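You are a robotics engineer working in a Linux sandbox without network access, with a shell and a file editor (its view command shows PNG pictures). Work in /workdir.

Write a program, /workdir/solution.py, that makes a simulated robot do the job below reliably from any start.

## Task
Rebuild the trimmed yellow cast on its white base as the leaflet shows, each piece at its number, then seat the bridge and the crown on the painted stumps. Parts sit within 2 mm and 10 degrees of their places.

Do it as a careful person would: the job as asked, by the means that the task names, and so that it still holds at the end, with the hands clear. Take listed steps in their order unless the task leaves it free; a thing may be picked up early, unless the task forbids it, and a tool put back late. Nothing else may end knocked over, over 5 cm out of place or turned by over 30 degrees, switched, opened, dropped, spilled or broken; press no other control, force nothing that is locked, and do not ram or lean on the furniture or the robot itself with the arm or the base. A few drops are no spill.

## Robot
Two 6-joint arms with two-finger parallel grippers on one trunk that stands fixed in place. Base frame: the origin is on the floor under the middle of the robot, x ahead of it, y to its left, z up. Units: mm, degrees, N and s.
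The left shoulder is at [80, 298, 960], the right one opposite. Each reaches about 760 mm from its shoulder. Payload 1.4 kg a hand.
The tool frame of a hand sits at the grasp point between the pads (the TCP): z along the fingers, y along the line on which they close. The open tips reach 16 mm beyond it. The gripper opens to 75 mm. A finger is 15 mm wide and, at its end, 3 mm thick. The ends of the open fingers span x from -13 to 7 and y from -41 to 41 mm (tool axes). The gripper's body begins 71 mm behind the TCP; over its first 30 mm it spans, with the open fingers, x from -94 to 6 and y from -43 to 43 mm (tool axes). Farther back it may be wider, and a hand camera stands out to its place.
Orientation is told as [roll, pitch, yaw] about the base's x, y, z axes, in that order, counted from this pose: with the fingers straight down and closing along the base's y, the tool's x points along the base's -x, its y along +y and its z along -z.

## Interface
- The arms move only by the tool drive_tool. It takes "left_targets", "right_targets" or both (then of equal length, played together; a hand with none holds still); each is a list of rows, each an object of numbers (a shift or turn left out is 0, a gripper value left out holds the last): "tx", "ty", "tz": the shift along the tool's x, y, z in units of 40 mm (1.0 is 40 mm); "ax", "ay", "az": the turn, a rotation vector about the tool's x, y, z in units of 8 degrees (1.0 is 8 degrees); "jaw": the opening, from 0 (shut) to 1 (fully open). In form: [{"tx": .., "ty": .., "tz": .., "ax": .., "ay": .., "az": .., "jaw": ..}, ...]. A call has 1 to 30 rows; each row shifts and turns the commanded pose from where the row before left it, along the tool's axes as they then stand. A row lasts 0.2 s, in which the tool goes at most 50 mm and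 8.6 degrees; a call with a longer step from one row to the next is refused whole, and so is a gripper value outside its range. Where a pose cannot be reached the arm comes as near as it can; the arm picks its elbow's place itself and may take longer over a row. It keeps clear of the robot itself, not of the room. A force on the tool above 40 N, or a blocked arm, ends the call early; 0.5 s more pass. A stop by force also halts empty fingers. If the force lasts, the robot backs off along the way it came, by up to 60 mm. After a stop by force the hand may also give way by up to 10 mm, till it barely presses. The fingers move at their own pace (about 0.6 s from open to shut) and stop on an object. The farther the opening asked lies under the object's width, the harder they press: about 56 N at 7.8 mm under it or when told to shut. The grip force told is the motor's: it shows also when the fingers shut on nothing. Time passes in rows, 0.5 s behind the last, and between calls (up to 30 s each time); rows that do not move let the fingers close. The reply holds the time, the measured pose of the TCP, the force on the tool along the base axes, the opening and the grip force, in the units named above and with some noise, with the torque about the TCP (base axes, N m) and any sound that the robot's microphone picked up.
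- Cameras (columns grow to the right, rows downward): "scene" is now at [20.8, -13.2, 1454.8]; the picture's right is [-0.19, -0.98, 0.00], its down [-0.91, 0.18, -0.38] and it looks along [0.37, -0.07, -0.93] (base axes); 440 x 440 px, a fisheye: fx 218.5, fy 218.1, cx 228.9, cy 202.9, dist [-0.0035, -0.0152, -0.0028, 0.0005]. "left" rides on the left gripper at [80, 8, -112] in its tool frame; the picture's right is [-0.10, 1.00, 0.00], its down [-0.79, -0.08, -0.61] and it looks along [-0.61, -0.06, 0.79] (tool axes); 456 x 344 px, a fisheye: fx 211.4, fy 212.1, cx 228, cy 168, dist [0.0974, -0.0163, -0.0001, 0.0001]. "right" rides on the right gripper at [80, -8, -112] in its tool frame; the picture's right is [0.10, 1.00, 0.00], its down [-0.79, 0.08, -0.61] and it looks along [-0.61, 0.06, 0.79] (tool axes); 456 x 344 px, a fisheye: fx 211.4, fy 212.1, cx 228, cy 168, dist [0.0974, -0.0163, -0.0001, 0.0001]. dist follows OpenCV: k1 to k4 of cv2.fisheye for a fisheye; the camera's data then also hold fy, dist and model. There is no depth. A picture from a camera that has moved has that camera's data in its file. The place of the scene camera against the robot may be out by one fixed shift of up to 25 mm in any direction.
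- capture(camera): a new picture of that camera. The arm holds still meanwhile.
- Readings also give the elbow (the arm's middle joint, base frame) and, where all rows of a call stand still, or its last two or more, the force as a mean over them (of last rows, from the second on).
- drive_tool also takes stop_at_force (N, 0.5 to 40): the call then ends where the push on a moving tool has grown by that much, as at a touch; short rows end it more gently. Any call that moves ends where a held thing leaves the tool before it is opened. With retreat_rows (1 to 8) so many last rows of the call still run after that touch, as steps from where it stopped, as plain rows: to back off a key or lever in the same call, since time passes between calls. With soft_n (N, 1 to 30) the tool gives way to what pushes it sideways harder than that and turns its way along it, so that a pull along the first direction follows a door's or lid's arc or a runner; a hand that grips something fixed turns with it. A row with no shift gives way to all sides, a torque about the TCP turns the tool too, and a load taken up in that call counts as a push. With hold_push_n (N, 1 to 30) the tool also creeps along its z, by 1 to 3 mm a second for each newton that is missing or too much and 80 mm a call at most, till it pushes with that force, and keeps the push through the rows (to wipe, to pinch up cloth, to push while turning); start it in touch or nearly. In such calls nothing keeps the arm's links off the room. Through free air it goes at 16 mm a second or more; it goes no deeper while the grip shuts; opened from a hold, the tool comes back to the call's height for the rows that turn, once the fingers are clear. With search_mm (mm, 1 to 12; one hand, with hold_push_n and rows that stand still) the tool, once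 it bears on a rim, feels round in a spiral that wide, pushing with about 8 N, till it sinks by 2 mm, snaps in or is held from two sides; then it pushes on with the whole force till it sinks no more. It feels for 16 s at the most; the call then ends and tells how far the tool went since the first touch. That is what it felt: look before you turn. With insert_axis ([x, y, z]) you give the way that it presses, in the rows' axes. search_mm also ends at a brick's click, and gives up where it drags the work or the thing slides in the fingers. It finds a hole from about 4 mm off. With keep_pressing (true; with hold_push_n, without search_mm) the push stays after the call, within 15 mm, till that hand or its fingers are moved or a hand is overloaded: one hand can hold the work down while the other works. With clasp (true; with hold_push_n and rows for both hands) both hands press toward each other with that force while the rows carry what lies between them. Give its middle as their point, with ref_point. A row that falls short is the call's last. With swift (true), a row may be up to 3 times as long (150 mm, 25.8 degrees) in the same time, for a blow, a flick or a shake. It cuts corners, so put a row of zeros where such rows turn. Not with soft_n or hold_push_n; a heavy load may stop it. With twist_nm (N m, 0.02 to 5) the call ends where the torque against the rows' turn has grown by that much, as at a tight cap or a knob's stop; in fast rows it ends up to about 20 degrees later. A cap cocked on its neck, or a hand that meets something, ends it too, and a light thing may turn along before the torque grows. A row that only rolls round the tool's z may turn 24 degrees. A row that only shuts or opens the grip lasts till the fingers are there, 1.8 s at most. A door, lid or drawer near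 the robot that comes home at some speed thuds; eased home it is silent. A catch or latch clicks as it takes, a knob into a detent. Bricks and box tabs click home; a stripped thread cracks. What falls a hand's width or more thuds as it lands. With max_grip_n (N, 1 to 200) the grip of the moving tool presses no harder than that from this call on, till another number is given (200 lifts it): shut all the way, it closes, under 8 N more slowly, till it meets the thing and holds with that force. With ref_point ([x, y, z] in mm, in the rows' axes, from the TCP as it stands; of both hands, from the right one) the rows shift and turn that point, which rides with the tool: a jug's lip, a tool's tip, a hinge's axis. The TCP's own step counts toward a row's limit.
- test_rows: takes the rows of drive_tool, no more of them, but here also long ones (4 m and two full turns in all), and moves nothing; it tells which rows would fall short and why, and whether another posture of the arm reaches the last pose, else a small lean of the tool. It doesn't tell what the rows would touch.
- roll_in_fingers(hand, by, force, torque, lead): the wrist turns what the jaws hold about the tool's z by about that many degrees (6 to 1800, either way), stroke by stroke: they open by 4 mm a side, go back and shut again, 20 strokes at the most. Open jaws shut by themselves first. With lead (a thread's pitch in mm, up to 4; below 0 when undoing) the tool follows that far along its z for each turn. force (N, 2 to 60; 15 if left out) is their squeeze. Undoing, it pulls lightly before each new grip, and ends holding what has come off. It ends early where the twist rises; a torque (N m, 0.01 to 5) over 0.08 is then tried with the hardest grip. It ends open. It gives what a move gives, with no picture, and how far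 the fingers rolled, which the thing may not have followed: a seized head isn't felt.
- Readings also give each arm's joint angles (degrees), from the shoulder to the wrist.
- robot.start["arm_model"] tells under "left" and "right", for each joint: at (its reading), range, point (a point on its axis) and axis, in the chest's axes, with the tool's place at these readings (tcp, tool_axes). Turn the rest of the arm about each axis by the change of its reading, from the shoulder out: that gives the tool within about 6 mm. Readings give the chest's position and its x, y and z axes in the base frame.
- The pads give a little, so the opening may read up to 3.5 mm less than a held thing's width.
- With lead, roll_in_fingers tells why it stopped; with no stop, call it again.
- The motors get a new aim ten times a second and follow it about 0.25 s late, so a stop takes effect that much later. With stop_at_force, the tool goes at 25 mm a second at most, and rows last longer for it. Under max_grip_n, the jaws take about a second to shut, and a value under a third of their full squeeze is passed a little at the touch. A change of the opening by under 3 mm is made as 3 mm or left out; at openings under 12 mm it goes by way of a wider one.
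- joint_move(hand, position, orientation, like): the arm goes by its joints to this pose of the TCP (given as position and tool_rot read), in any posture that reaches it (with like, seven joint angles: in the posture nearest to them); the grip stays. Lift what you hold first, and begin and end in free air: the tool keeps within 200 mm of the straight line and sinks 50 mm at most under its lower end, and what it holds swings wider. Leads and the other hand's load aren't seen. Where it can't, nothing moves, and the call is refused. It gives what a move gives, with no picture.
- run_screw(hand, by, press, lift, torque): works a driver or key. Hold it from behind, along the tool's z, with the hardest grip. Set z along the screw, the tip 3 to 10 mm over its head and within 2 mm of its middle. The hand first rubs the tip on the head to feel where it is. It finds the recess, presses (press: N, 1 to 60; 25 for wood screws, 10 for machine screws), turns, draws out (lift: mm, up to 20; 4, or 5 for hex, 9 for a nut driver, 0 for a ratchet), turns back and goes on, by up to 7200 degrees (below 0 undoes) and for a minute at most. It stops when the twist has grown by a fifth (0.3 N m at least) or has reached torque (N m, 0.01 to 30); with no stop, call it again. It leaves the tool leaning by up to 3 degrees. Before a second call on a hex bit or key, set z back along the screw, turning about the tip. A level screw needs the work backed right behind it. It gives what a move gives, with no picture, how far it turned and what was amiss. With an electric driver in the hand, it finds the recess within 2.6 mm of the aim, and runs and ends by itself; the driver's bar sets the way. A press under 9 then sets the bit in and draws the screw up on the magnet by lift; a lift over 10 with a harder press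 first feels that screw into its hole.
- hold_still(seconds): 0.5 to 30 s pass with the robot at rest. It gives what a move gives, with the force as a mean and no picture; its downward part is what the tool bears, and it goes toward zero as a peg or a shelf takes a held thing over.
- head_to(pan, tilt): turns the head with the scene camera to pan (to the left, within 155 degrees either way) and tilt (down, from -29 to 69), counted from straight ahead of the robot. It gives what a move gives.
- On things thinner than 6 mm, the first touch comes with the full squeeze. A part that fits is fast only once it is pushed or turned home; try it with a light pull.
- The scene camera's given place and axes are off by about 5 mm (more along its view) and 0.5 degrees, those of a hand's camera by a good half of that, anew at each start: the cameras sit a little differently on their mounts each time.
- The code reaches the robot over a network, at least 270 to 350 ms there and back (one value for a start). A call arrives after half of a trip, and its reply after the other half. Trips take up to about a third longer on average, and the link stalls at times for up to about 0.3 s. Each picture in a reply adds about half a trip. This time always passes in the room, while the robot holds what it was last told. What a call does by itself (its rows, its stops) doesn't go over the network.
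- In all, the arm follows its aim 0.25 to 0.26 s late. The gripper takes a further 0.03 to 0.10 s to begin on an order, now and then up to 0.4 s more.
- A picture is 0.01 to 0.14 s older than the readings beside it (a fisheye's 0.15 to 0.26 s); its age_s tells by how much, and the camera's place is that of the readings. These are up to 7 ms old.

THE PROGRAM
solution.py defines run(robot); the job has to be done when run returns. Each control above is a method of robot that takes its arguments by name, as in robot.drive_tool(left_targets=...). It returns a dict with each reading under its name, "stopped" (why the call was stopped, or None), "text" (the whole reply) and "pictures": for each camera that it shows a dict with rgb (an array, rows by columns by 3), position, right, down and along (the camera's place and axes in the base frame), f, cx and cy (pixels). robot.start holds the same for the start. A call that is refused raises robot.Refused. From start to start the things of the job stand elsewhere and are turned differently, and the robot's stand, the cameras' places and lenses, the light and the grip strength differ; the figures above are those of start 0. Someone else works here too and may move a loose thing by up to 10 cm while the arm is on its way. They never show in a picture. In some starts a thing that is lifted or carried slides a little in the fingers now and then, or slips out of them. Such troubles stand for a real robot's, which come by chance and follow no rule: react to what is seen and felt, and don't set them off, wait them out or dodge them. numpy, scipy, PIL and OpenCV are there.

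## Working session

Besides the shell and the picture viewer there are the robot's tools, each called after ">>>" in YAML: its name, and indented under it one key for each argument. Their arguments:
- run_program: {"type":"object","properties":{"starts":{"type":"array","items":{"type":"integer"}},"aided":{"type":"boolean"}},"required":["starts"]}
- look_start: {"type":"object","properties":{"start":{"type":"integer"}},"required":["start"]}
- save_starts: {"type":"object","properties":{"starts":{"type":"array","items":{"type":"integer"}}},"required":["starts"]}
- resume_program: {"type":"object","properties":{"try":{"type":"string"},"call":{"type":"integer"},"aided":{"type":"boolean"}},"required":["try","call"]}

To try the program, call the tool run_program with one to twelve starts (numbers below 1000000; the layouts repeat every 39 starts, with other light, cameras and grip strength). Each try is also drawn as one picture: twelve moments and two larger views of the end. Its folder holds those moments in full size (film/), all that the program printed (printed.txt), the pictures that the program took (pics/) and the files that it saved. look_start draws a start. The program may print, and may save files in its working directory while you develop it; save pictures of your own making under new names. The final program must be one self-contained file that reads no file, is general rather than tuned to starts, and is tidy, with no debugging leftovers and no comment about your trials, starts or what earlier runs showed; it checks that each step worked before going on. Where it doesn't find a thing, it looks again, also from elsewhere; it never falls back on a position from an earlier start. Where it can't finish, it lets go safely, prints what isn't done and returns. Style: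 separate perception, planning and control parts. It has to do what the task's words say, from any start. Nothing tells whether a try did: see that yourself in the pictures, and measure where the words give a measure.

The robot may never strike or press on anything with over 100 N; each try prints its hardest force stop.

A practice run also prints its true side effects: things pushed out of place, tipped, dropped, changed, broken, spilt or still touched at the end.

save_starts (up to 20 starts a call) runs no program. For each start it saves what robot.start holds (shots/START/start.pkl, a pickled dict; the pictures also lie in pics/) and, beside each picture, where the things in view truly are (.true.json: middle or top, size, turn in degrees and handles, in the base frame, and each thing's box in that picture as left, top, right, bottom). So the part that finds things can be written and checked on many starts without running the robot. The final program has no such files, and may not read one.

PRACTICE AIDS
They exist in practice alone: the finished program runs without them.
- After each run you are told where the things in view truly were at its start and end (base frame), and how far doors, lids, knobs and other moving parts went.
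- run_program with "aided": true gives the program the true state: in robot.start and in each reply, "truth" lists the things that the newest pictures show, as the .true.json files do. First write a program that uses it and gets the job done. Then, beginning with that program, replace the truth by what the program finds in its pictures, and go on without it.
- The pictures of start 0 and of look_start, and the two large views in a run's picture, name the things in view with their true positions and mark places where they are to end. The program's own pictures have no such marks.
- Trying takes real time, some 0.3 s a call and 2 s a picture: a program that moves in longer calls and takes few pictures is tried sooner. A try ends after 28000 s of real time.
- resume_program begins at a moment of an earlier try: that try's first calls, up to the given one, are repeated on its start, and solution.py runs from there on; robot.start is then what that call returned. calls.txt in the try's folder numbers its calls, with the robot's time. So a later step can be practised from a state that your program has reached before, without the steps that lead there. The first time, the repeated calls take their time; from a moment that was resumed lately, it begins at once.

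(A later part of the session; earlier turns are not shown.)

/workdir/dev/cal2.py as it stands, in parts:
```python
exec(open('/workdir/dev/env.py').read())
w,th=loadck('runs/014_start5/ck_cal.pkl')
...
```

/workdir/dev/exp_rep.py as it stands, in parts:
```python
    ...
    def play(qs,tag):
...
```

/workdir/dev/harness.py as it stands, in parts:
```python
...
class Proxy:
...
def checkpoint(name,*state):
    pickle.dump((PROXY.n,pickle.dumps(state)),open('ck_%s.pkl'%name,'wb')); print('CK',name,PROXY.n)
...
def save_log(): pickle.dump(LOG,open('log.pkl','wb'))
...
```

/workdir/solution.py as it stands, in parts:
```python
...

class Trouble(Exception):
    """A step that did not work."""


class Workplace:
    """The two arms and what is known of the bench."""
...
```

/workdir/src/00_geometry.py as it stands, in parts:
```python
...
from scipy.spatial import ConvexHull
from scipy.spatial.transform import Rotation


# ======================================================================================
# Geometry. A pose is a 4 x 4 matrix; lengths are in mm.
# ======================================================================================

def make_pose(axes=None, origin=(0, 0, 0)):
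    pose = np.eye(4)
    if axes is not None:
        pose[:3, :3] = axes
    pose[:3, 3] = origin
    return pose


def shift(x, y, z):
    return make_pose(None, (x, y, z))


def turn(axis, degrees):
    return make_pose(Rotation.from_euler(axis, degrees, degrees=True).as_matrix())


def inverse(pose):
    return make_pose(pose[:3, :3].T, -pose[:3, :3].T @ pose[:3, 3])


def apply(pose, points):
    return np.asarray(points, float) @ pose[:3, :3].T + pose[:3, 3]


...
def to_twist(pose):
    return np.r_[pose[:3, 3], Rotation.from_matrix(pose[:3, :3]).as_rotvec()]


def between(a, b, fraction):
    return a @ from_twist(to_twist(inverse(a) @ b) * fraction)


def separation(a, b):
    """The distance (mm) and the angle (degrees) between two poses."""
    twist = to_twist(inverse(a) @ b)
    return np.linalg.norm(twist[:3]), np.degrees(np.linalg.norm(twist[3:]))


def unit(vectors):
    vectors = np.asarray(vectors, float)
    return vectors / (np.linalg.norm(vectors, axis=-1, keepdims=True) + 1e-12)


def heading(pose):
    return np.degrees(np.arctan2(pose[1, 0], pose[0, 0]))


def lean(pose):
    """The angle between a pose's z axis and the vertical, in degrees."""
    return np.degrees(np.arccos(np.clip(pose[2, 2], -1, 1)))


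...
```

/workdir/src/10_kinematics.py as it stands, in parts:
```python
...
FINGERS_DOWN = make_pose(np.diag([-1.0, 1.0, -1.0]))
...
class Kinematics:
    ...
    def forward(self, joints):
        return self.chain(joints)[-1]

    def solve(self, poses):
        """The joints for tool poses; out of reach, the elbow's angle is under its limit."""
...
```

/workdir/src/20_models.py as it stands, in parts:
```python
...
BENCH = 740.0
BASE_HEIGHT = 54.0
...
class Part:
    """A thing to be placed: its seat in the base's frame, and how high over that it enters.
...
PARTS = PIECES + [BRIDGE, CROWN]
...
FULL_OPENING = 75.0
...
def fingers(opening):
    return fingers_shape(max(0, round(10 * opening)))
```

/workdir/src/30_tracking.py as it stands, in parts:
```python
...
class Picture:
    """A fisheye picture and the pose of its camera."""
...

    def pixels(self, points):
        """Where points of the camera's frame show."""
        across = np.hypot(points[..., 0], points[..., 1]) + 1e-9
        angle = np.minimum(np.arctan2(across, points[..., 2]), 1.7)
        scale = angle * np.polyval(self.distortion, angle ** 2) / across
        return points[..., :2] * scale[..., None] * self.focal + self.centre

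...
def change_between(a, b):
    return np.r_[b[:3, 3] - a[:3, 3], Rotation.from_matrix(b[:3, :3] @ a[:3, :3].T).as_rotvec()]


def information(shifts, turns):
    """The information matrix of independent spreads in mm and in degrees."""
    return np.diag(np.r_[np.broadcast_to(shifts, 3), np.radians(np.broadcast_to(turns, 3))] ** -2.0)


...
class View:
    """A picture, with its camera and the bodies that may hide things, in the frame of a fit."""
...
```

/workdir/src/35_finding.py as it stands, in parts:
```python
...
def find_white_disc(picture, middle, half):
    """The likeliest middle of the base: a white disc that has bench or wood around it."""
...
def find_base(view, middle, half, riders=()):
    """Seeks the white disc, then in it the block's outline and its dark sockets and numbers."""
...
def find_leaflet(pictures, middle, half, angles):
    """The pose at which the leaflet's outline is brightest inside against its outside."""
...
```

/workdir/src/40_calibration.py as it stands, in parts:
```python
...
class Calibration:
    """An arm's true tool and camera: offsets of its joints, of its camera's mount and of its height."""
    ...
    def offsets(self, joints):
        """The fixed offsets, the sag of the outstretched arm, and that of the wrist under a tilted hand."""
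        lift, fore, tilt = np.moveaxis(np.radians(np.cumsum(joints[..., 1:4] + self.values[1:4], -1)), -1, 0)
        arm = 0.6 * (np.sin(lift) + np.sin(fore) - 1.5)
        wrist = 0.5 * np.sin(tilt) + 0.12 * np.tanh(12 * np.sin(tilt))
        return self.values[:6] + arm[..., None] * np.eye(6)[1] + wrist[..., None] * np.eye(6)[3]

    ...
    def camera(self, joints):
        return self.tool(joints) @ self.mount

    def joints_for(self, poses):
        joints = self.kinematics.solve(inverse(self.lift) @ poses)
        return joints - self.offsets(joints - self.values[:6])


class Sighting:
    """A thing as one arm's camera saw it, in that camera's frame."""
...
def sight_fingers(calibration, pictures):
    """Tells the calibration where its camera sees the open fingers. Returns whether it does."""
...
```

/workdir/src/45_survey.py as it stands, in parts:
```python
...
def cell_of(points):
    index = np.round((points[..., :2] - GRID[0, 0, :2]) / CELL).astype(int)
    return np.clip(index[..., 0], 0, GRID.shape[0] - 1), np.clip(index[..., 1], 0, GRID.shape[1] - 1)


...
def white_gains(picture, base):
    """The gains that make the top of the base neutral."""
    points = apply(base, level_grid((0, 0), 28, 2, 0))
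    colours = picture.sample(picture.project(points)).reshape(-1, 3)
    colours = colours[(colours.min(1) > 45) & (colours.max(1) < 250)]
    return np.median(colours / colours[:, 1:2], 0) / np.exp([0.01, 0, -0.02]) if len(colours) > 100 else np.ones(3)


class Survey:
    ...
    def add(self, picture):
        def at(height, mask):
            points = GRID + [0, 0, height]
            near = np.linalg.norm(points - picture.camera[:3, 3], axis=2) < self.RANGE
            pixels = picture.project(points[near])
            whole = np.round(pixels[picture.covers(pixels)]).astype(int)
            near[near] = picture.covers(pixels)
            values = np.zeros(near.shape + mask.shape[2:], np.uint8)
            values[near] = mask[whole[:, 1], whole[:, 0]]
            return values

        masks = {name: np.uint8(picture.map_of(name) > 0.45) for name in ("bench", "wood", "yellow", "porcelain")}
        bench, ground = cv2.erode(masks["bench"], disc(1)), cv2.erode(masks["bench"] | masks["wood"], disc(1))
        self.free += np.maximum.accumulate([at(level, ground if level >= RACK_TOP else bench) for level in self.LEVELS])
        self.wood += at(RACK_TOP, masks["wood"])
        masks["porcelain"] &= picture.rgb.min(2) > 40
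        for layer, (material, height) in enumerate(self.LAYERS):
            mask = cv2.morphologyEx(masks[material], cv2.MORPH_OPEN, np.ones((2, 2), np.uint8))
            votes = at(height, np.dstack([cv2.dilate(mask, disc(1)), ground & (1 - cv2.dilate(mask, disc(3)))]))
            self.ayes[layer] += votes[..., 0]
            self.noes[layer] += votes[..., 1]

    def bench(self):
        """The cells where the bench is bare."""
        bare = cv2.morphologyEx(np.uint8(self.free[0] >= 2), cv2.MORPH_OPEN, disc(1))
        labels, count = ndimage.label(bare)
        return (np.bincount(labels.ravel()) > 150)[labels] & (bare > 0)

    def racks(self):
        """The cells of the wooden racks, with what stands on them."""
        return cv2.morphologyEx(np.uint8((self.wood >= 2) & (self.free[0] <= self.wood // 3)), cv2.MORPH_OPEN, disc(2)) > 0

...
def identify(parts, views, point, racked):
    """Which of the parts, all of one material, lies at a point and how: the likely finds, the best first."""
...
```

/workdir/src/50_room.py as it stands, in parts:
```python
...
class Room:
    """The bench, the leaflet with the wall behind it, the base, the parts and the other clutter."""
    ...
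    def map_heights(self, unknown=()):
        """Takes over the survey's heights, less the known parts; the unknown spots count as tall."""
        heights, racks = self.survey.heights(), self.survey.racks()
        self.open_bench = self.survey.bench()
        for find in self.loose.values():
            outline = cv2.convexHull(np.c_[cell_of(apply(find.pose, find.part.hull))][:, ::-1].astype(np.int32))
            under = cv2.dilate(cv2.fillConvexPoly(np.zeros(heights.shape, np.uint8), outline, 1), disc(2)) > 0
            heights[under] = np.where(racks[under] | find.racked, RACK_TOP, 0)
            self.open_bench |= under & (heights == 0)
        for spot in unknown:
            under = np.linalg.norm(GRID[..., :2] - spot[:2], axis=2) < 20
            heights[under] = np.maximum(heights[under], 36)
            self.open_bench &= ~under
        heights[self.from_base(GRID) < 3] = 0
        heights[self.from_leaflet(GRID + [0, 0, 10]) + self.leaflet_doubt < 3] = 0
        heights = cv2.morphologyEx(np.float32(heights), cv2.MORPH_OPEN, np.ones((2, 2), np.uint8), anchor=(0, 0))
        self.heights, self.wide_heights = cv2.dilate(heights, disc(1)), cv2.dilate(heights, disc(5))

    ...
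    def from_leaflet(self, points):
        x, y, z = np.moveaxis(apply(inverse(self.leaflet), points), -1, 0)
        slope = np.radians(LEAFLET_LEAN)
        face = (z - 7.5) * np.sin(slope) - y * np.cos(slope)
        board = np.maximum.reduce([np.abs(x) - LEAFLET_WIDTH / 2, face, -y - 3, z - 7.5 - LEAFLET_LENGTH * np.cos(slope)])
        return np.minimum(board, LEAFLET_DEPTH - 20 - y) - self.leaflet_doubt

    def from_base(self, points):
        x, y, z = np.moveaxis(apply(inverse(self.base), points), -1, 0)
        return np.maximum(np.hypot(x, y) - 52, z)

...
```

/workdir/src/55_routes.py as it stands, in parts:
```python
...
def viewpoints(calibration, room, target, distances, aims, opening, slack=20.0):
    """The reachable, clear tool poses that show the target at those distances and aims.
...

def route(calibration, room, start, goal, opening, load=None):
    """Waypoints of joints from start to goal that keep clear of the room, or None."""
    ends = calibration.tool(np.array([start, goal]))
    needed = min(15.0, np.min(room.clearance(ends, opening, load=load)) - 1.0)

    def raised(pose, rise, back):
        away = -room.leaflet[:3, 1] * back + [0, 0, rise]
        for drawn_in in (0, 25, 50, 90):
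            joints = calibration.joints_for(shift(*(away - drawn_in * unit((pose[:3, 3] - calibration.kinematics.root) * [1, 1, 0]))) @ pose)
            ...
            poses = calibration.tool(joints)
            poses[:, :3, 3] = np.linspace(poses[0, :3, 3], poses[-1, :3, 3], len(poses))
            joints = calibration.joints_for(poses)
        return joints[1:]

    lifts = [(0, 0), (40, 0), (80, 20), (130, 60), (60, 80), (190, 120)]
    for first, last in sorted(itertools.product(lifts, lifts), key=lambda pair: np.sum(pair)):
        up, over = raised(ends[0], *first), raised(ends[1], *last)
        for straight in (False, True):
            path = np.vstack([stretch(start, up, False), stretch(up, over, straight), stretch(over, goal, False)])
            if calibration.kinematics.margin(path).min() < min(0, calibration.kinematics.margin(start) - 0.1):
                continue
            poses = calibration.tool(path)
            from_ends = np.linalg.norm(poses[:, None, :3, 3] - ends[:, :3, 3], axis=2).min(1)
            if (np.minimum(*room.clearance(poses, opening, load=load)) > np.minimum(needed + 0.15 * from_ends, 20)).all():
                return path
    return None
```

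```bash
cd /workdir && python - <<'EOF'
s=open('/workdir/src/50_room.py').read()
s=s.replace("heights = cv2.morphologyEx(np.float32(heights), cv2.MORPH_OPEN, np.ones((2, 2), np.uint8), anchor=(0, 0))","heights = ndimage.grey_opening(np.float32(heights), 2)")
open('/workdir/src/50_room.py','w').write(s)
s=open('/workdir/src/45_survey.py').read()
s=s.replace("mask = cv2.morphologyEx(masks[material], cv2.MORPH_OPEN, np.ones((2, 2), np.uint8))","mask = ndimage.grey_opening(masks[material], 2)")
open('/workdir/src/45_survey.py','w').write(s)
EOF
cat > src/60_arm.py <<'EOF'


# ======================================================================================
# Control: one arm.
# ======================================================================================

class Trouble(Exception):
    """A step that did not work."""


class Arm:
    """Moves an arm along paths of joints, making up for their softness, friction and play."""

    STIFFNESS = np.array([80, 80, 80, 10, 10, 10.0])
    LAG = np.array([0.30, 0.72, 0.62, 0.55, 0.42, 0.40])
    SAG = np.array([0.0, 0.12, 0.08, -0.03, 0.0, 0.0])
    PLAY = np.array([0.24, 0.0, 0.0, 0.0, 0.05, 0.04])
    LEAST_STEP = np.array([0.18, 0.35, 0.40, 0.40, 0.32, 0.22])
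    SCATTER = np.array([0.16, 0.17, 0.22, 0.17, 0.14, 0.12])

    def __init__(self, robot, hand):
        self.robot, self.hand = robot, hand
        self.calibration = Calibration(hand)
        self.kinematics = self.calibration.kinematics
        self.jaw = 1.0
        self.joints = None
        self._read(robot.start)
        self.command = self.kinematics.forward(self.motors)

    def _read(self, reply, passed=()):
        """Takes the motors' angles; the joints trail them through their play."""
        axes = Rotation.from_euler("xyz", reply[self.hand + "_tool_rot"], degrees=True).as_matrix()
        self.motors = self.kinematics.solve(make_pose(axes @ FINGERS_DOWN[:3, :3], reply[self.hand + "_position"]))
        joints = self.motors if self.joints is None else self.joints
        for command in passed:
            joints = np.clip(joints, command - self.LAG - self.PLAY, command + self.LAG + self.PLAY)
        self.joints = np.clip(joints, self.motors - self.PLAY, self.motors + self.PLAY)
        self.opening = reply[self.hand + "_width"]
        self.reply = reply

    @property
    def tool(self):
        return self.calibration.tool(self.joints)

    @property
    def relaxed(self):
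        """The command under which no joint is pulled from where it is."""
        return self.motors - self.SAG

    def reset_command(self):
        """Makes the commanded pose known again, by commanding the pose that is read."""
        command = self.kinematics.forward(self.relaxed)
        angles = Rotation.from_matrix(command[:3, :3] @ FINGERS_DOWN[:3, :3]).as_euler("xyz", degrees=True)
        self._read(self.robot.joint_move(hand=self.hand, position=command[:3, 3].tolist(), orientation=angles.tolist()))
        self.command = command

    def look(self):
        picture = Picture(self.robot.capture(camera=self.hand)["pictures"][self.hand], self.calibration.white)
        motors = self.kinematics.solve(picture.camera @ inverse(self.calibration.nominal_mount))
        self.motors, self.joints = motors, np.clip(self.joints, motors - self.PLAY, motors + self.PLAY)
        picture.joints, picture.opening = self.joints, self.opening
        picture.camera = self.calibration.camera(self.joints)
        return picture

    def send(self, commands, **options):
        """Plays commanded joints, a row each."""
        commands = np.asarray(commands)
        for first in range(0, len(commands), 30):
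            rows, last = [], self.command
            for pose in self.kinematics.forward(commands[first:first + 30]):
                twist = to_twist(inverse(last) @ pose)
                steps = np.r_[twist[:3] / 40, np.degrees(twist[3:]) / 8].tolist()
                rows.append(dict(zip(("tx", "ty", "tz", "ax", "ay", "az"), steps), jaw=self.jaw))
                last = pose
            reply = self.robot.drive_tool(**{self.hand + "_targets": rows}, **options)
            self._read(reply, () if reply["stopped"] else commands[first:first + 30])
            self.command = last
            if reply["stopped"]:
                self.reset_command()
                raise Trouble("the %s arm was stopped: %s" % (self.hand, reply["stopped"]))

    def led(self, path):
        """The commands that draw the joints along a path, and the one that lets them rest at its end."""
        steps = np.diff(np.vstack([self.joints, path]), axis=0)
        share = np.abs(steps).max(1, keepdims=True) / (np.abs(steps).max(1).sum() + 1e-9)
        ways = np.tanh((steps / (share + 1e-9) / 0.2) ** 3)
        ends = path[-1] + self.PLAY * ways[-1] + (self.motors - self.joints) * (1 - np.abs(ways[-1]))
        return list(path + (self.LAG + self.PLAY) * ways + (self.motors - self.joints) * (1 - np.abs(ways)) - self.SAG), ends - self.SAG

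    def paced(self, waypoints, speed):
        """Rows along straight stretches of joints, starting and ending gently; speed is in mm a row."""
        corners = np.vstack([self.joints, waypoints])
        fine = np.vstack([np.linspace(a, b, 12, endpoint=False) for a, b in zip(corners, corners[1:])] + [corners[-1:]])
        poses = self.kinematics.forward(fine)
        moves = np.linalg.norm(np.diff(poses[:, :3, 3], axis=0), axis=1)
        turns = Rotation.from_matrix(poses[1:, :3, :3] @ poses[:-1, :3, :3].transpose(0, 2, 1)).magnitude()
        way = np.r_[0, np.cumsum(np.maximum(moves / speed, np.degrees(turns) / min(6.0, speed / 3)) + 1e-9)]
        count = int(np.ceil(way[-1])) + 2
        pace = np.minimum(1, np.minimum(np.arange(1, count + 1), np.arange(count, 0, -1)) / 3)
        marks = np.cumsum(pace) / pace.sum() * way[-1]
        return np.array([np.interp(marks, way, column) for column in fine.T]).T

    def glide(self, waypoints, speed=38, rest=1):
        commands, end = self.led(self.paced(np.atleast_2d(waypoints), speed))
        self.send(commands + commands[-1:] + [end] * rest)

    def line_to(self, pose):
        return self.calibration.joints_for(np.array([between(self.tool, pose, f) for f in np.linspace(0, 1, 7)[1:]]))

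    def slide(self, pose, speed=8):
        """Moves the tool straight to a pose, as far as the joints allow."""
        self.glide(np.clip(self.line_to(pose), self.kinematics.LOW, self.kinematics.HIGH), speed)

    def set_fingers(self, opening, rows=2, **options):
        self.jaw = float(np.clip(opening / FULL_OPENING, 0, 1))
        self.send([self.kinematics.solve(self.command)] * rows, **options)

    def jacobian(self, point):
        return self.kinematics.jacobian(self.joints + self.calibration.offsets(self.joints), point)

    def load(self, force, point):
        """What to add to a command so that a point of the tool pushes with a force (N)."""
        return np.degrees(np.degrees(self.jacobian(point)[:3].T) / 1000 @ force / self.STIFFNESS)

    def small_step(self, change, point, weights, moving=(0, 0, 0, 0, 0, 0)):
        """The joints' step that best gives a point of the tool a small shift (mm) and turn (degrees).

        A joint either sticks or slips by some tenths of a degree, so only those move that help,
        besides those that are moving anyway.
        """
        jacobian, wanted = np.asarray(weights)[:, None] * self.jacobian(point), np.asarray(weights) * change
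        best = (wanted @ wanted, np.zeros(6))
        for chosen in itertools.product((False, True), repeat=6):
            chosen = np.logical_or(chosen, moving)
            columns, step = jacobian[:, chosen], np.zeros(6)
            step[chosen] = np.linalg.solve(columns.T @ columns + 0.05 * np.eye(chosen.sum()), columns.T @ wanted)
            doubt = np.hypot(0.7 * self.SCATTER, np.maximum(self.LEAST_STEP - np.abs(step), 0)) * (chosen & ~np.array(moving, bool))
            cost = ((wanted - jacobian @ step) ** 2).sum() + ((jacobian * doubt) ** 2).sum()
            if cost < best[0]:
                best = (cost, step)
        return best[1]

    def stepped(self, step):
        """The commands that draw the joints by a small step, and that let them rest there."""
        way = np.sign(step)
        rest = np.where(way == 0, self.motors, self.joints + step + self.PLAY * way) - self.SAG
        return rest + self.LAG * way, rest

    def nudge(self, pose, point, weights):
        """One small step that brings the tool nearer to a pose, measured at one of its points."""
        change = change_between(self.tool @ shift(*point), pose @ shift(*point))
        drawn, rest = self.stepped(self.small_step(np.r_[change[:3], np.degrees(change[3:])], point, weights))
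        self.send([(self.relaxed + drawn) / 2] + [drawn] * 3 + [rest])
EOF
cat > src/70_job.py <<'EOF'


# ======================================================================================
# Control: getting to know the bench.
# ======================================================================================

class Workplace:
    """The two arms and what is known of the bench. One arm works while the other is parked."""

    PARKED = {"left": shift(215, 320, 1010) @ FINGERS_DOWN, "right": shift(215, -340, 1010) @ FINGERS_DOWN}

    def __init__(self, robot):
        self.robot = robot
        self.arms = [Arm(robot, hand) for hand in ("left", "right")]
        self.room = Room()
        self.active = None

    def travel(self, arm, goal, load=None, ignore=None):
        if self.active not in (None, arm):
            self.park(self.active)
        self.active = arm
        opening = arm.jaw * FULL_OPENING if load is None else arm.opening
        waypoints = route(arm.calibration, self.room, arm.joints, goal, opening, load)
        if waypoints is None:
            raise Trouble("no clear way for the %s arm" % arm.hand)
        arm.glide(waypoints, 38 if load is None else 24, rest=2)

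    def park(self, arm):
        self.travel(arm, arm.kinematics.solve(self.PARKED[arm.hand]))
        self.active = None

    def view(self, arm, steadiness=(1e-3, 1e-3)):
        """Takes a picture with a hand's camera."""
        picture = arm.look()
        return View(picture, picture.camera, [(fingers(arm.opening), arm.tool)], information(*steadiness))

    def overview(self):
        """Parks the arms, and finds the base and the leaflet roughly with the head's camera."""
        for arm in self.arms:
            arm.reset_command()
            arm.glide(arm.line_to(self.PARKED[arm.hand]))
        for pan, tilt in ((0, 58), (20, 50), (-20, 66)):
            self.robot.head_to(pan=pan, tilt=tilt)
            picture = Picture(self.robot.capture(camera="scene")["pictures"]["scene"])
            centre = find_white_disc(picture, (500, 0), (300, 400))
            if centre is not None:
                self.room.base = shift(*centre[:2], BENCH + BASE_HEIGHT)
                self.room.leaflet = find_leaflet([picture], centre, 300, (-90, 90))
            if self.room.leaflet is not None:
                return
        raise Trouble("the base or the leaflet is not to be seen")

    def calibrate(self):
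        """Shows each arm the base, and its own fingers, until their places are known."""
        sightings, pictures = [], []
        for arm in self.arms:
            tried, own, gains = [], [], []
            for _ in range(14):
                seen = sum(s.calibration is arm.calibration for s in sightings)
                arm.jaw = 0.0 if seen > 1 and arm.calibration.fingers else 1.0
                tried.append(calibration_posture(arm.calibration, self.room, arm.jaw * FULL_OPENING, tried, seen > 1))
                self.travel(arm, tried[-1])
                own.append(arm.look())
                if arm.jaw:
                    sight_fingers(arm.calibration, own)
                own[-1].camera = arm.calibration.camera(arm.joints)
                view = View(own[-1], own[-1].camera, [(fingers(arm.opening), arm.tool)])
                fit = find_base(view, self.room.base[:3, 3], 25 if seen else 60)
                if fit is None:
                    continue
                gains.append(white_gains(view.picture, fit.pose))
                sightings.append(Sighting(arm.calibration, view, fit))
                base, misfit = calibrate(sightings)
                self.room.leaflet = shift(*(base - self.room.base)[:3, 3]) @ self.room.leaflet
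                self.room.base = base
                if sum(s.calibration is arm.calibration for s, m in zip(sightings, misfit) if m < 9) >= 7:
                    break
            else:
                raise Trouble("the %s camera does not see the base well" % arm.hand)
            arm.calibration.white = np.median(gains, 0)
            pictures += [(arm, picture.balanced(arm.calibration.white)) for picture in own]
            for owner, picture in pictures:
                picture.camera = owner.calibration.camera(picture.joints)
            leaflet = find_leaflet([p for _, p in pictures], self.room.leaflet[:3, 3], 60, heading(self.room.leaflet) + np.array([-8, 8]))
            if leaflet is not None:
                self.room.leaflet, self.room.leaflet_doubt = leaflet, 8.0 if arm is self.arms[-1] else 15.0
        for _, picture in pictures:
            self.room.survey.add(picture)

    def survey(self, turned=0.0):
        """Looks over the bench in front of the leaflet with both hands' cameras."""
        middle = apply(inverse(self.room.leaflet), self.room.base[:3, 3])[0]
        targets = [apply(self.room.leaflet, (middle + x, y, 0)) for x, y in ((-170, -260), (-170, -90), (0, -90), (0, -270), (190, -260), (190, -90))]
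        for arm in sorted(self.arms, key=lambda arm: arm is not self.active):
            arm.jaw = 0.0
            for target in targets:
                outward = unit((target - arm.kinematics.root) * [1, 1, 0])
                side = unit(apply(turn("z", turned), -0.45 * outward) + [0, 0, 1])
                joints = posture_toward(arm.calibration, self.room, target, (200, 240, 290), lambda sides: -sides @ side, 25)
                if joints is not None:
                    self.travel(arm, joints)
                    self.room.survey.add(arm.look())

    def close_view(self, point, cost):
        """A near view of a point, from the side that costs least; cost rates unit vectors toward the camera."""
        options = []
        for arm in self.arms:
            joints = posture_toward(arm.calibration, self.room, point, (100, 120, 145, 180), cost, 14)
            if joints is not None:
                sight = arm.calibration.camera(joints)[:3, 3] - point
                options.append((cost(unit(sight)) + np.linalg.norm(sight) / 250 + 0.12 * (arm is not self.active), arm, joints))
        if not options:
            raise Trouble("no arm can look at %s" % np.round(point))
        _, arm, joints = min(options, key=lambda option: option[0])
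        arm.jaw = 0.0
        self.travel(arm, joints)
        return self.view(arm, (2.5, 1.0))

    def examine(self, parts, point):
        """Looks at a spot from several sides, until it is plain which of the parts lies there and how."""
        views, finds = [], []
        racked = self.room.survey.racks()[cell_of(point)]
        for count in range(4):
            sides = [unit(view.camera[:3, 3] - point) for view in views]
            face = finds[0].pose[:3, 1] if finds and parts[0].material == "yellow" else None
            if face is not None and max(abs(face @ side) for side in sides) > 0.55:
                face = None
            views.append(self.close_view(point, lambda d: np.abs(d[..., 2] - 0.65) + sum(np.maximum(d @ side - 0.4, 0) for side in sides)
                                         + (0 if face is None else 3 * np.maximum(0.7 - np.abs(d @ face), 0))))
            finds = identify(parts, views, point, racked)
            note(kind='examine',views=[(np.uint8(np.clip(v.picture.rgb,0,255)),v.camera,v.picture.opening,v.others[0][1]) for v in views[-1:]],point=point,racked=racked,finds=[(f.part.name,f.pose,f.score) for f in finds],count=count,parts=[p.name for p in parts]) #DEV
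            if not finds or (count and finds[0].score < 0.7):
                break
            point = apply(finds[0].pose, finds[0].part.middle)
            rivals = [find.score for find in finds if find.part is not finds[0].part or separation(find.pose, finds[0].pose)[1] > 40]
            if count and (parts[0].material != "yellow" or finds[0].score - max(rivals, default=0) > 0.08):
                break
        for view in views:
            self.room.survey.add(view.picture)
        return finds[0] if finds and finds[0].score > 0.9 else None

    def find_parts(self, wanted):
        """Examines the survey's spots until the wanted parts are found."""
        room = self.room
        spots = [(material, spot) for material in ("yellow", "porcelain") for spot in room.survey.spots(material)
                 if room.from_base(spot) > 4 and room.from_leaflet(spot) + room.leaflet_doubt > 8]
        note(kind='spots',spots=list(spots)) #DEV
        while spots:
            spots = [(material, spot) for material, spot in spots
                     if all(np.linalg.norm(apply(find.pose, find.part.hull)[:, :2] - spot[:2], axis=1).min() > 11 for find in room.loose.values())]
            room.map_heights([spot for _, spot in spots])
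            missing = [part for part in wanted if part not in room.loose]
            spots = [(material, spot) for material, spot in spots if any(part.material == material for part in missing)]
            if spots:
                material, spot = spots.pop(0)
                find = self.examine([part for part in missing if part.material == material], spot)
                if find:
                    room.loose[find.part] = find
        room.map_heights()
EOF
python - <<'EOF'
s=open('/workdir/src/55_routes.py').read()
s=s.replace('''def route(calibration''','''def posture_toward(calibration, room, target, distances, cost, slack):
    """The posture that shows a target from near by, and from the side that costs least, or None."""
    joints, cameras = viewpoints(calibration, room, target, distances, (5, 14), 0, slack)
    if not len(joints):
        return None
    return joints[np.argmin(cost(unit(cameras - target)) + np.linalg.norm(cameras - target, axis=1) / 250
                            + np.abs(joints[:, 4:] - [90, 0]).sum(1) / 1200)]


def calibration_posture(calibration, room, opening, tried, near):
    """A posture that shows the base: from afar a plain one, from near the one that is most unlike the others."""
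    target = room.base[:3, 3]
    for distances in ((115, 150), (150, 190), (190, 240))[0 if near else 1:]:
        joints, cameras = viewpoints(calibration, room, target, distances, (10, 16), opening, 15 if near else 35)
        steep = unit(cameras - target)[:, 2]
        joints, steep = joints[steep > 0.6], steep[steep > 0.6]
        if len(joints) > 20:
            break
    if not len(joints):
        raise Trouble("an arm cannot look at the base")
    weights = [2, 1, 1, 1.5, 1.5, 1]
    unlike = np.min([np.linalg.norm((joints - other) * weights, axis=1) for other in tried or [0]], 0)
    plain = 100 * steep - np.abs(joints[:, 4:] - [90, 0]).sum(1)
    return joints[np.argmax(unlike if near else np.minimum(unlike, 40) * 3 + plain)]


def route(calibration''')
s=s.replace("for straight in (False, True):","for straight in (True, False) if load is not None else (False, True):")
open('/workdir/src/55_routes.py','w').write(s)
s=open('/workdir/src/60_arm.py').read()
s=s.replace('''class Trouble(Exception):
    """A step that did not work."""


''','')
open('/workdir/src/60_arm.py','w').write(s)
s=open('/workdir/src/00_geometry.py').read()
s=s.replace('''from scipy.spatial.transform import Rotation

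''','''from scipy.spatial.transform import Rotation


class Trouble(Exception):
    """A step that did not work."""

''',1)
open('/workdir/src/00_geometry.py','w').write(s)
s=open('/workdir/src/30_tracking.py').read()
s=s.replace('''    def pixels(self, points):''','''    def balanced(self, white):
        self.rgb, self._maps = self.rgb / np.float32(white), {}
        return self

    def pixels(self, points):''')
open('/workdir/src/30_tracking.py','w').write(s)
s=open('/workdir/dev/mk.py').read()
s=s.replace("ck=None\n","else: s=''.join(l for l in s.splitlines(True) if not l.rstrip().endswith('#DEV'))\nck=None\n")
open('/workdir/dev/mk.py','w').write(s)
s=open('/workdir/dev/env.py').read()
s+='''
def note(**k): pass
'''
open('/workdir/dev/env.py','w').write(s)
EOF
cat >> dev/harness.py <<'EOF'
def _by_name(name): return [p for p in PARTS if p.name==name][0]
Part.__reduce__=lambda self:(_by_name,(self.name,))
EOF
cat >> dev/env.py <<'EOF'
def _by_name(name): return [p for p in PARTS if p.name==name][0]
EOF
cat > dev/exp_s.py <<'EOF'
def run(robot):
    robot=Proxy(robot); t0=time.process_time()
    try:
        w=Workplace(robot); w.overview(); w.calibrate(); w.survey(); checkpoint('survey',w); t1=time.process_time()
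        w.find_parts(PARTS); checkpoint('found',w)
        print([(p.name[:5],round(f.score,2),round(lean(f.pose)),'R'*int(f.racked)) for p,f in w.room.loose.items()],round(t1-t0),round(time.process_time()-t1))
    except Exception: traceback.print_exc(file=sys.stdout)
    finally: save_log()
EOF
python dev/mk.py dev/exp_s.py
```

```text
1627 lines
```

>>> run_program:
  starts: [5,7]

```text
start 5: the program ran to its end; ended at 769 s after 198 calls; force stops 0; side effects: none; picture: runs/021_start5/film.png
truly, at the start (base frame, mm): white cast base middle [467.0, 113.0, 767.0], turned -132.0 degrees; red die middle [252.0, 52.0, 754.0], turned -119.0 degrees; gap piece middle [420.0, 264.0, 751.0], turned 113.0 degrees; blue die middle [467.0, 228.0, 754.0], turned 32.0 degrees; short front piece middle [358.0, 145.0, 760.0], turned -45.0 degrees; long front piece middle [535.0, -156.0, 755.0], turned 154.0 degrees; green die middle [378.0, 60.0, 754.0], turned 174.0 degrees; molar piece middle [447.0, 14.0, 745.0], turned 144.0 degrees; porcelain bridge middle [410.0, 200.0, 766.0], turned -45.0 degrees; wooden die rack middle [357.0, 145.0, 753.0], turned -45.0 degrees; cast leaflet middle [707.0, 167.0, 873.0], turned -44.0 degrees
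truly, at the end (base frame, mm): white cast base middle [467.0, 113.0, 767.0], turned -132.0 degrees; red die middle [252.0, 52.0, 754.0], turned -119.0 degrees; long front piece middle [535.0, -156.0, 755.0], turned 154.0 degrees; green die middle [378.0, 60.0, 754.0], turned 174.0 degrees; molar piece middle [447.0, 14.0, 745.0], turned 144.0 degrees; porcelain crown middle [554.0, 2.0, 766.0], turned -45.0 degrees; wooden die rack middle [357.0, 145.0, 753.0], turned -45.0 degrees; wooden die rack middle [527.0, -25.0, 753.0], turned -45.0 degrees; bur stand middle [603.0, -130.0, 751.0], turned -45.0 degrees; blue polishing lens middle [650.0, -6.0, 764.0], turned -45.0 degrees; black sanding drum middle [669.0, -25.0, 767.0], turned -45.0 degrees; green polishing cone middle [688.0, -44.0, 770.0], turned -45.0 degrees; blue drying rack middle [688.0, -45.0, 749.0], turned -45.0 degrees
CK survey 71
Traceback (most recent call last):
  File "solution.py", line 1622, in run
    w.find_parts(PARTS); checkpoint('found',w)
    ~~~~~~~~~~~~^^^^^^^
  File "solution.py", line 1586, in find_parts
    find = self.examine([part for part in missing if part.material == material], spot)
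  File "solution.py", line 1558, in examine
    views.append(self.close_view(point, lambda d: np.abs(d[..., 2] - 0.65) + sum(np.maximum(d @ side - 0.4, 0) for side in sides)
                 ~~~~~~~~~~~~~~~^^^^^^^^^^^^^^^^^^^^^^^^^^^^^^^^^^^^^^^^^^^^^^^^^^^^^^^^^^^^^^^^^^^^^^^^^^^^^^^^^^^^^^^^^^^^^^^^^
  File "solution.py", line 1546, in close_view
    self.travel(arm, joints)
    ~~~~~~~~~~~^^^^^^^^^^^^^
  File "solution.py", line 1456, in travel
    arm.glide(waypoints, 38 if load is None else 24, rest=2)
    ~~~~~~~~~^^^^^^^^^^^^^^^^^^^^^^^^^^^^^^^^^^^^^^^^^^^^^^^
  File "solution.py", line 1382, in glide
    self.send(commands + commands[-1:] + [end] * rest)
    ~~~~~~~~~^^^^^^^^^^^^^^^^^^^^^^^^^^^^^^^^^^^^^^^^^
  File "solution.py", line 1352, in send
    reply = self.robot.drive_tool(**{self.hand + "_targets": rows}, **options)
  File "solution.py", line 1605, in call
    self.n+=1; self.last=getattr(self.r,name)(**k); return self.last
                         ~~~~~~~~~~~~~~~~~~~~^^^^^
Refused: row 1 steps farther than a row can; nothing moved

start 7: the program ran to its end; ended at 666 s after 172 calls; force stops 0; side effects: none; picture: runs/021_start7/film.png
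truly, at the start (base frame, mm): white cast base middle [542.0, 2.0, 767.0], turned -66.0 degrees; red die middle [504.0, -100.0, 754.0], turned -145.0 degrees; gap piece middle [504.0, 111.0, 751.0], turned 125.0 degrees; blue die middle [454.0, -101.0, 754.0], turned -40.0 degrees; short front piece middle [415.0, 29.0, 760.0], turned -46.0 degrees; long front piece middle [482.0, -177.0, 755.0], turned 9.0 degrees; green die middle [357.0, 71.0, 754.0], turned 118.0 degrees; molar piece middle [555.0, -258.0, 745.0], turned -115.0 degrees; porcelain bridge middle [469.0, 83.0, 766.0], turned -46.0 degrees; wooden die rack middle [415.0, 29.0, 753.0], turned -46.0 degrees
truly, at the end (base frame, mm): white cast base middle [542.0, 2.0, 767.0], turned -66.0 degrees; red die middle [504.0, -100.0, 754.0], turned -145.0 degrees; short front piece middle [415.0, 29.0, 760.0], turned -46.0 degrees; long front piece middle [482.0, -177.0, 755.0], turned 9.0 degrees; green die middle [357.0, 71.0, 754.0], turned 118.0 degrees; molar piece middle [555.0, -258.0, 745.0], turned -115.0 degrees; porcelain bridge middle [469.0, 83.0, 766.0], turned -46.0 degrees; porcelain crown middle [632.0, -65.0, 766.0], turned -47.0 degrees; blue polishing lens middle [685.0, -112.0, 764.0], turned -45.0 degrees; black sanding drum middle [705.0, -131.0, 767.0], turned -45.0 degrees; wooden die rack middle [604.0, -91.0, 753.0], turned -47.0 degrees; green polishing cone middle [724.0, -150.0, 770.0], turned -45.0 degrees; cast leaflet middle [751.0, 83.0, 873.0], turned -44.0 degrees; blue drying rack middle [723.0, -151.0, 749.0], turned -45.0 degrees; white felt wheel middle [742.0, -170.0, 763.0], turned -45.0 degrees; pink grinding stone middle [761.0, -188.0, 766.0], turned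 -45.0 degrees
CK survey 69
Traceback (most recent call last):
  File "solution.py", line 1622, in run
    w.find_parts(PARTS); checkpoint('found',w)
    ~~~~~~~~~~~~^^^^^^^
  File "solution.py", line 1586, in find_parts
    find = self.examine([part for part in missing if part.material == material], spot)
  File "solution.py", line 1558, in examine
    views.append(self.close_view(point, lambda d: np.abs(d[..., 2] - 0.65) + sum(np.maximum(d @ side - 0.4, 0) for side in sides)
                 ~~~~~~~~~~~~~~~^^^^^^^^^^^^^^^^^^^^^^^^^^^^^^^^^^^^^^^^^^^^^^^^^^^^^^^^^^^^^^^^^^^^^^^^^^^^^^^^^^^^^^^^^^^^^^^^^
  File "solution.py", line 1546, in close_view
    self.travel(arm, joints)
    ~~~~~~~~~~~^^^^^^^^^^^^^
  File "solution.py", line 1455, in travel
    raise Trouble("no clear way for the %s arm" % arm.hand)
<run_path>.Trouble: no clear way for the left arm
```

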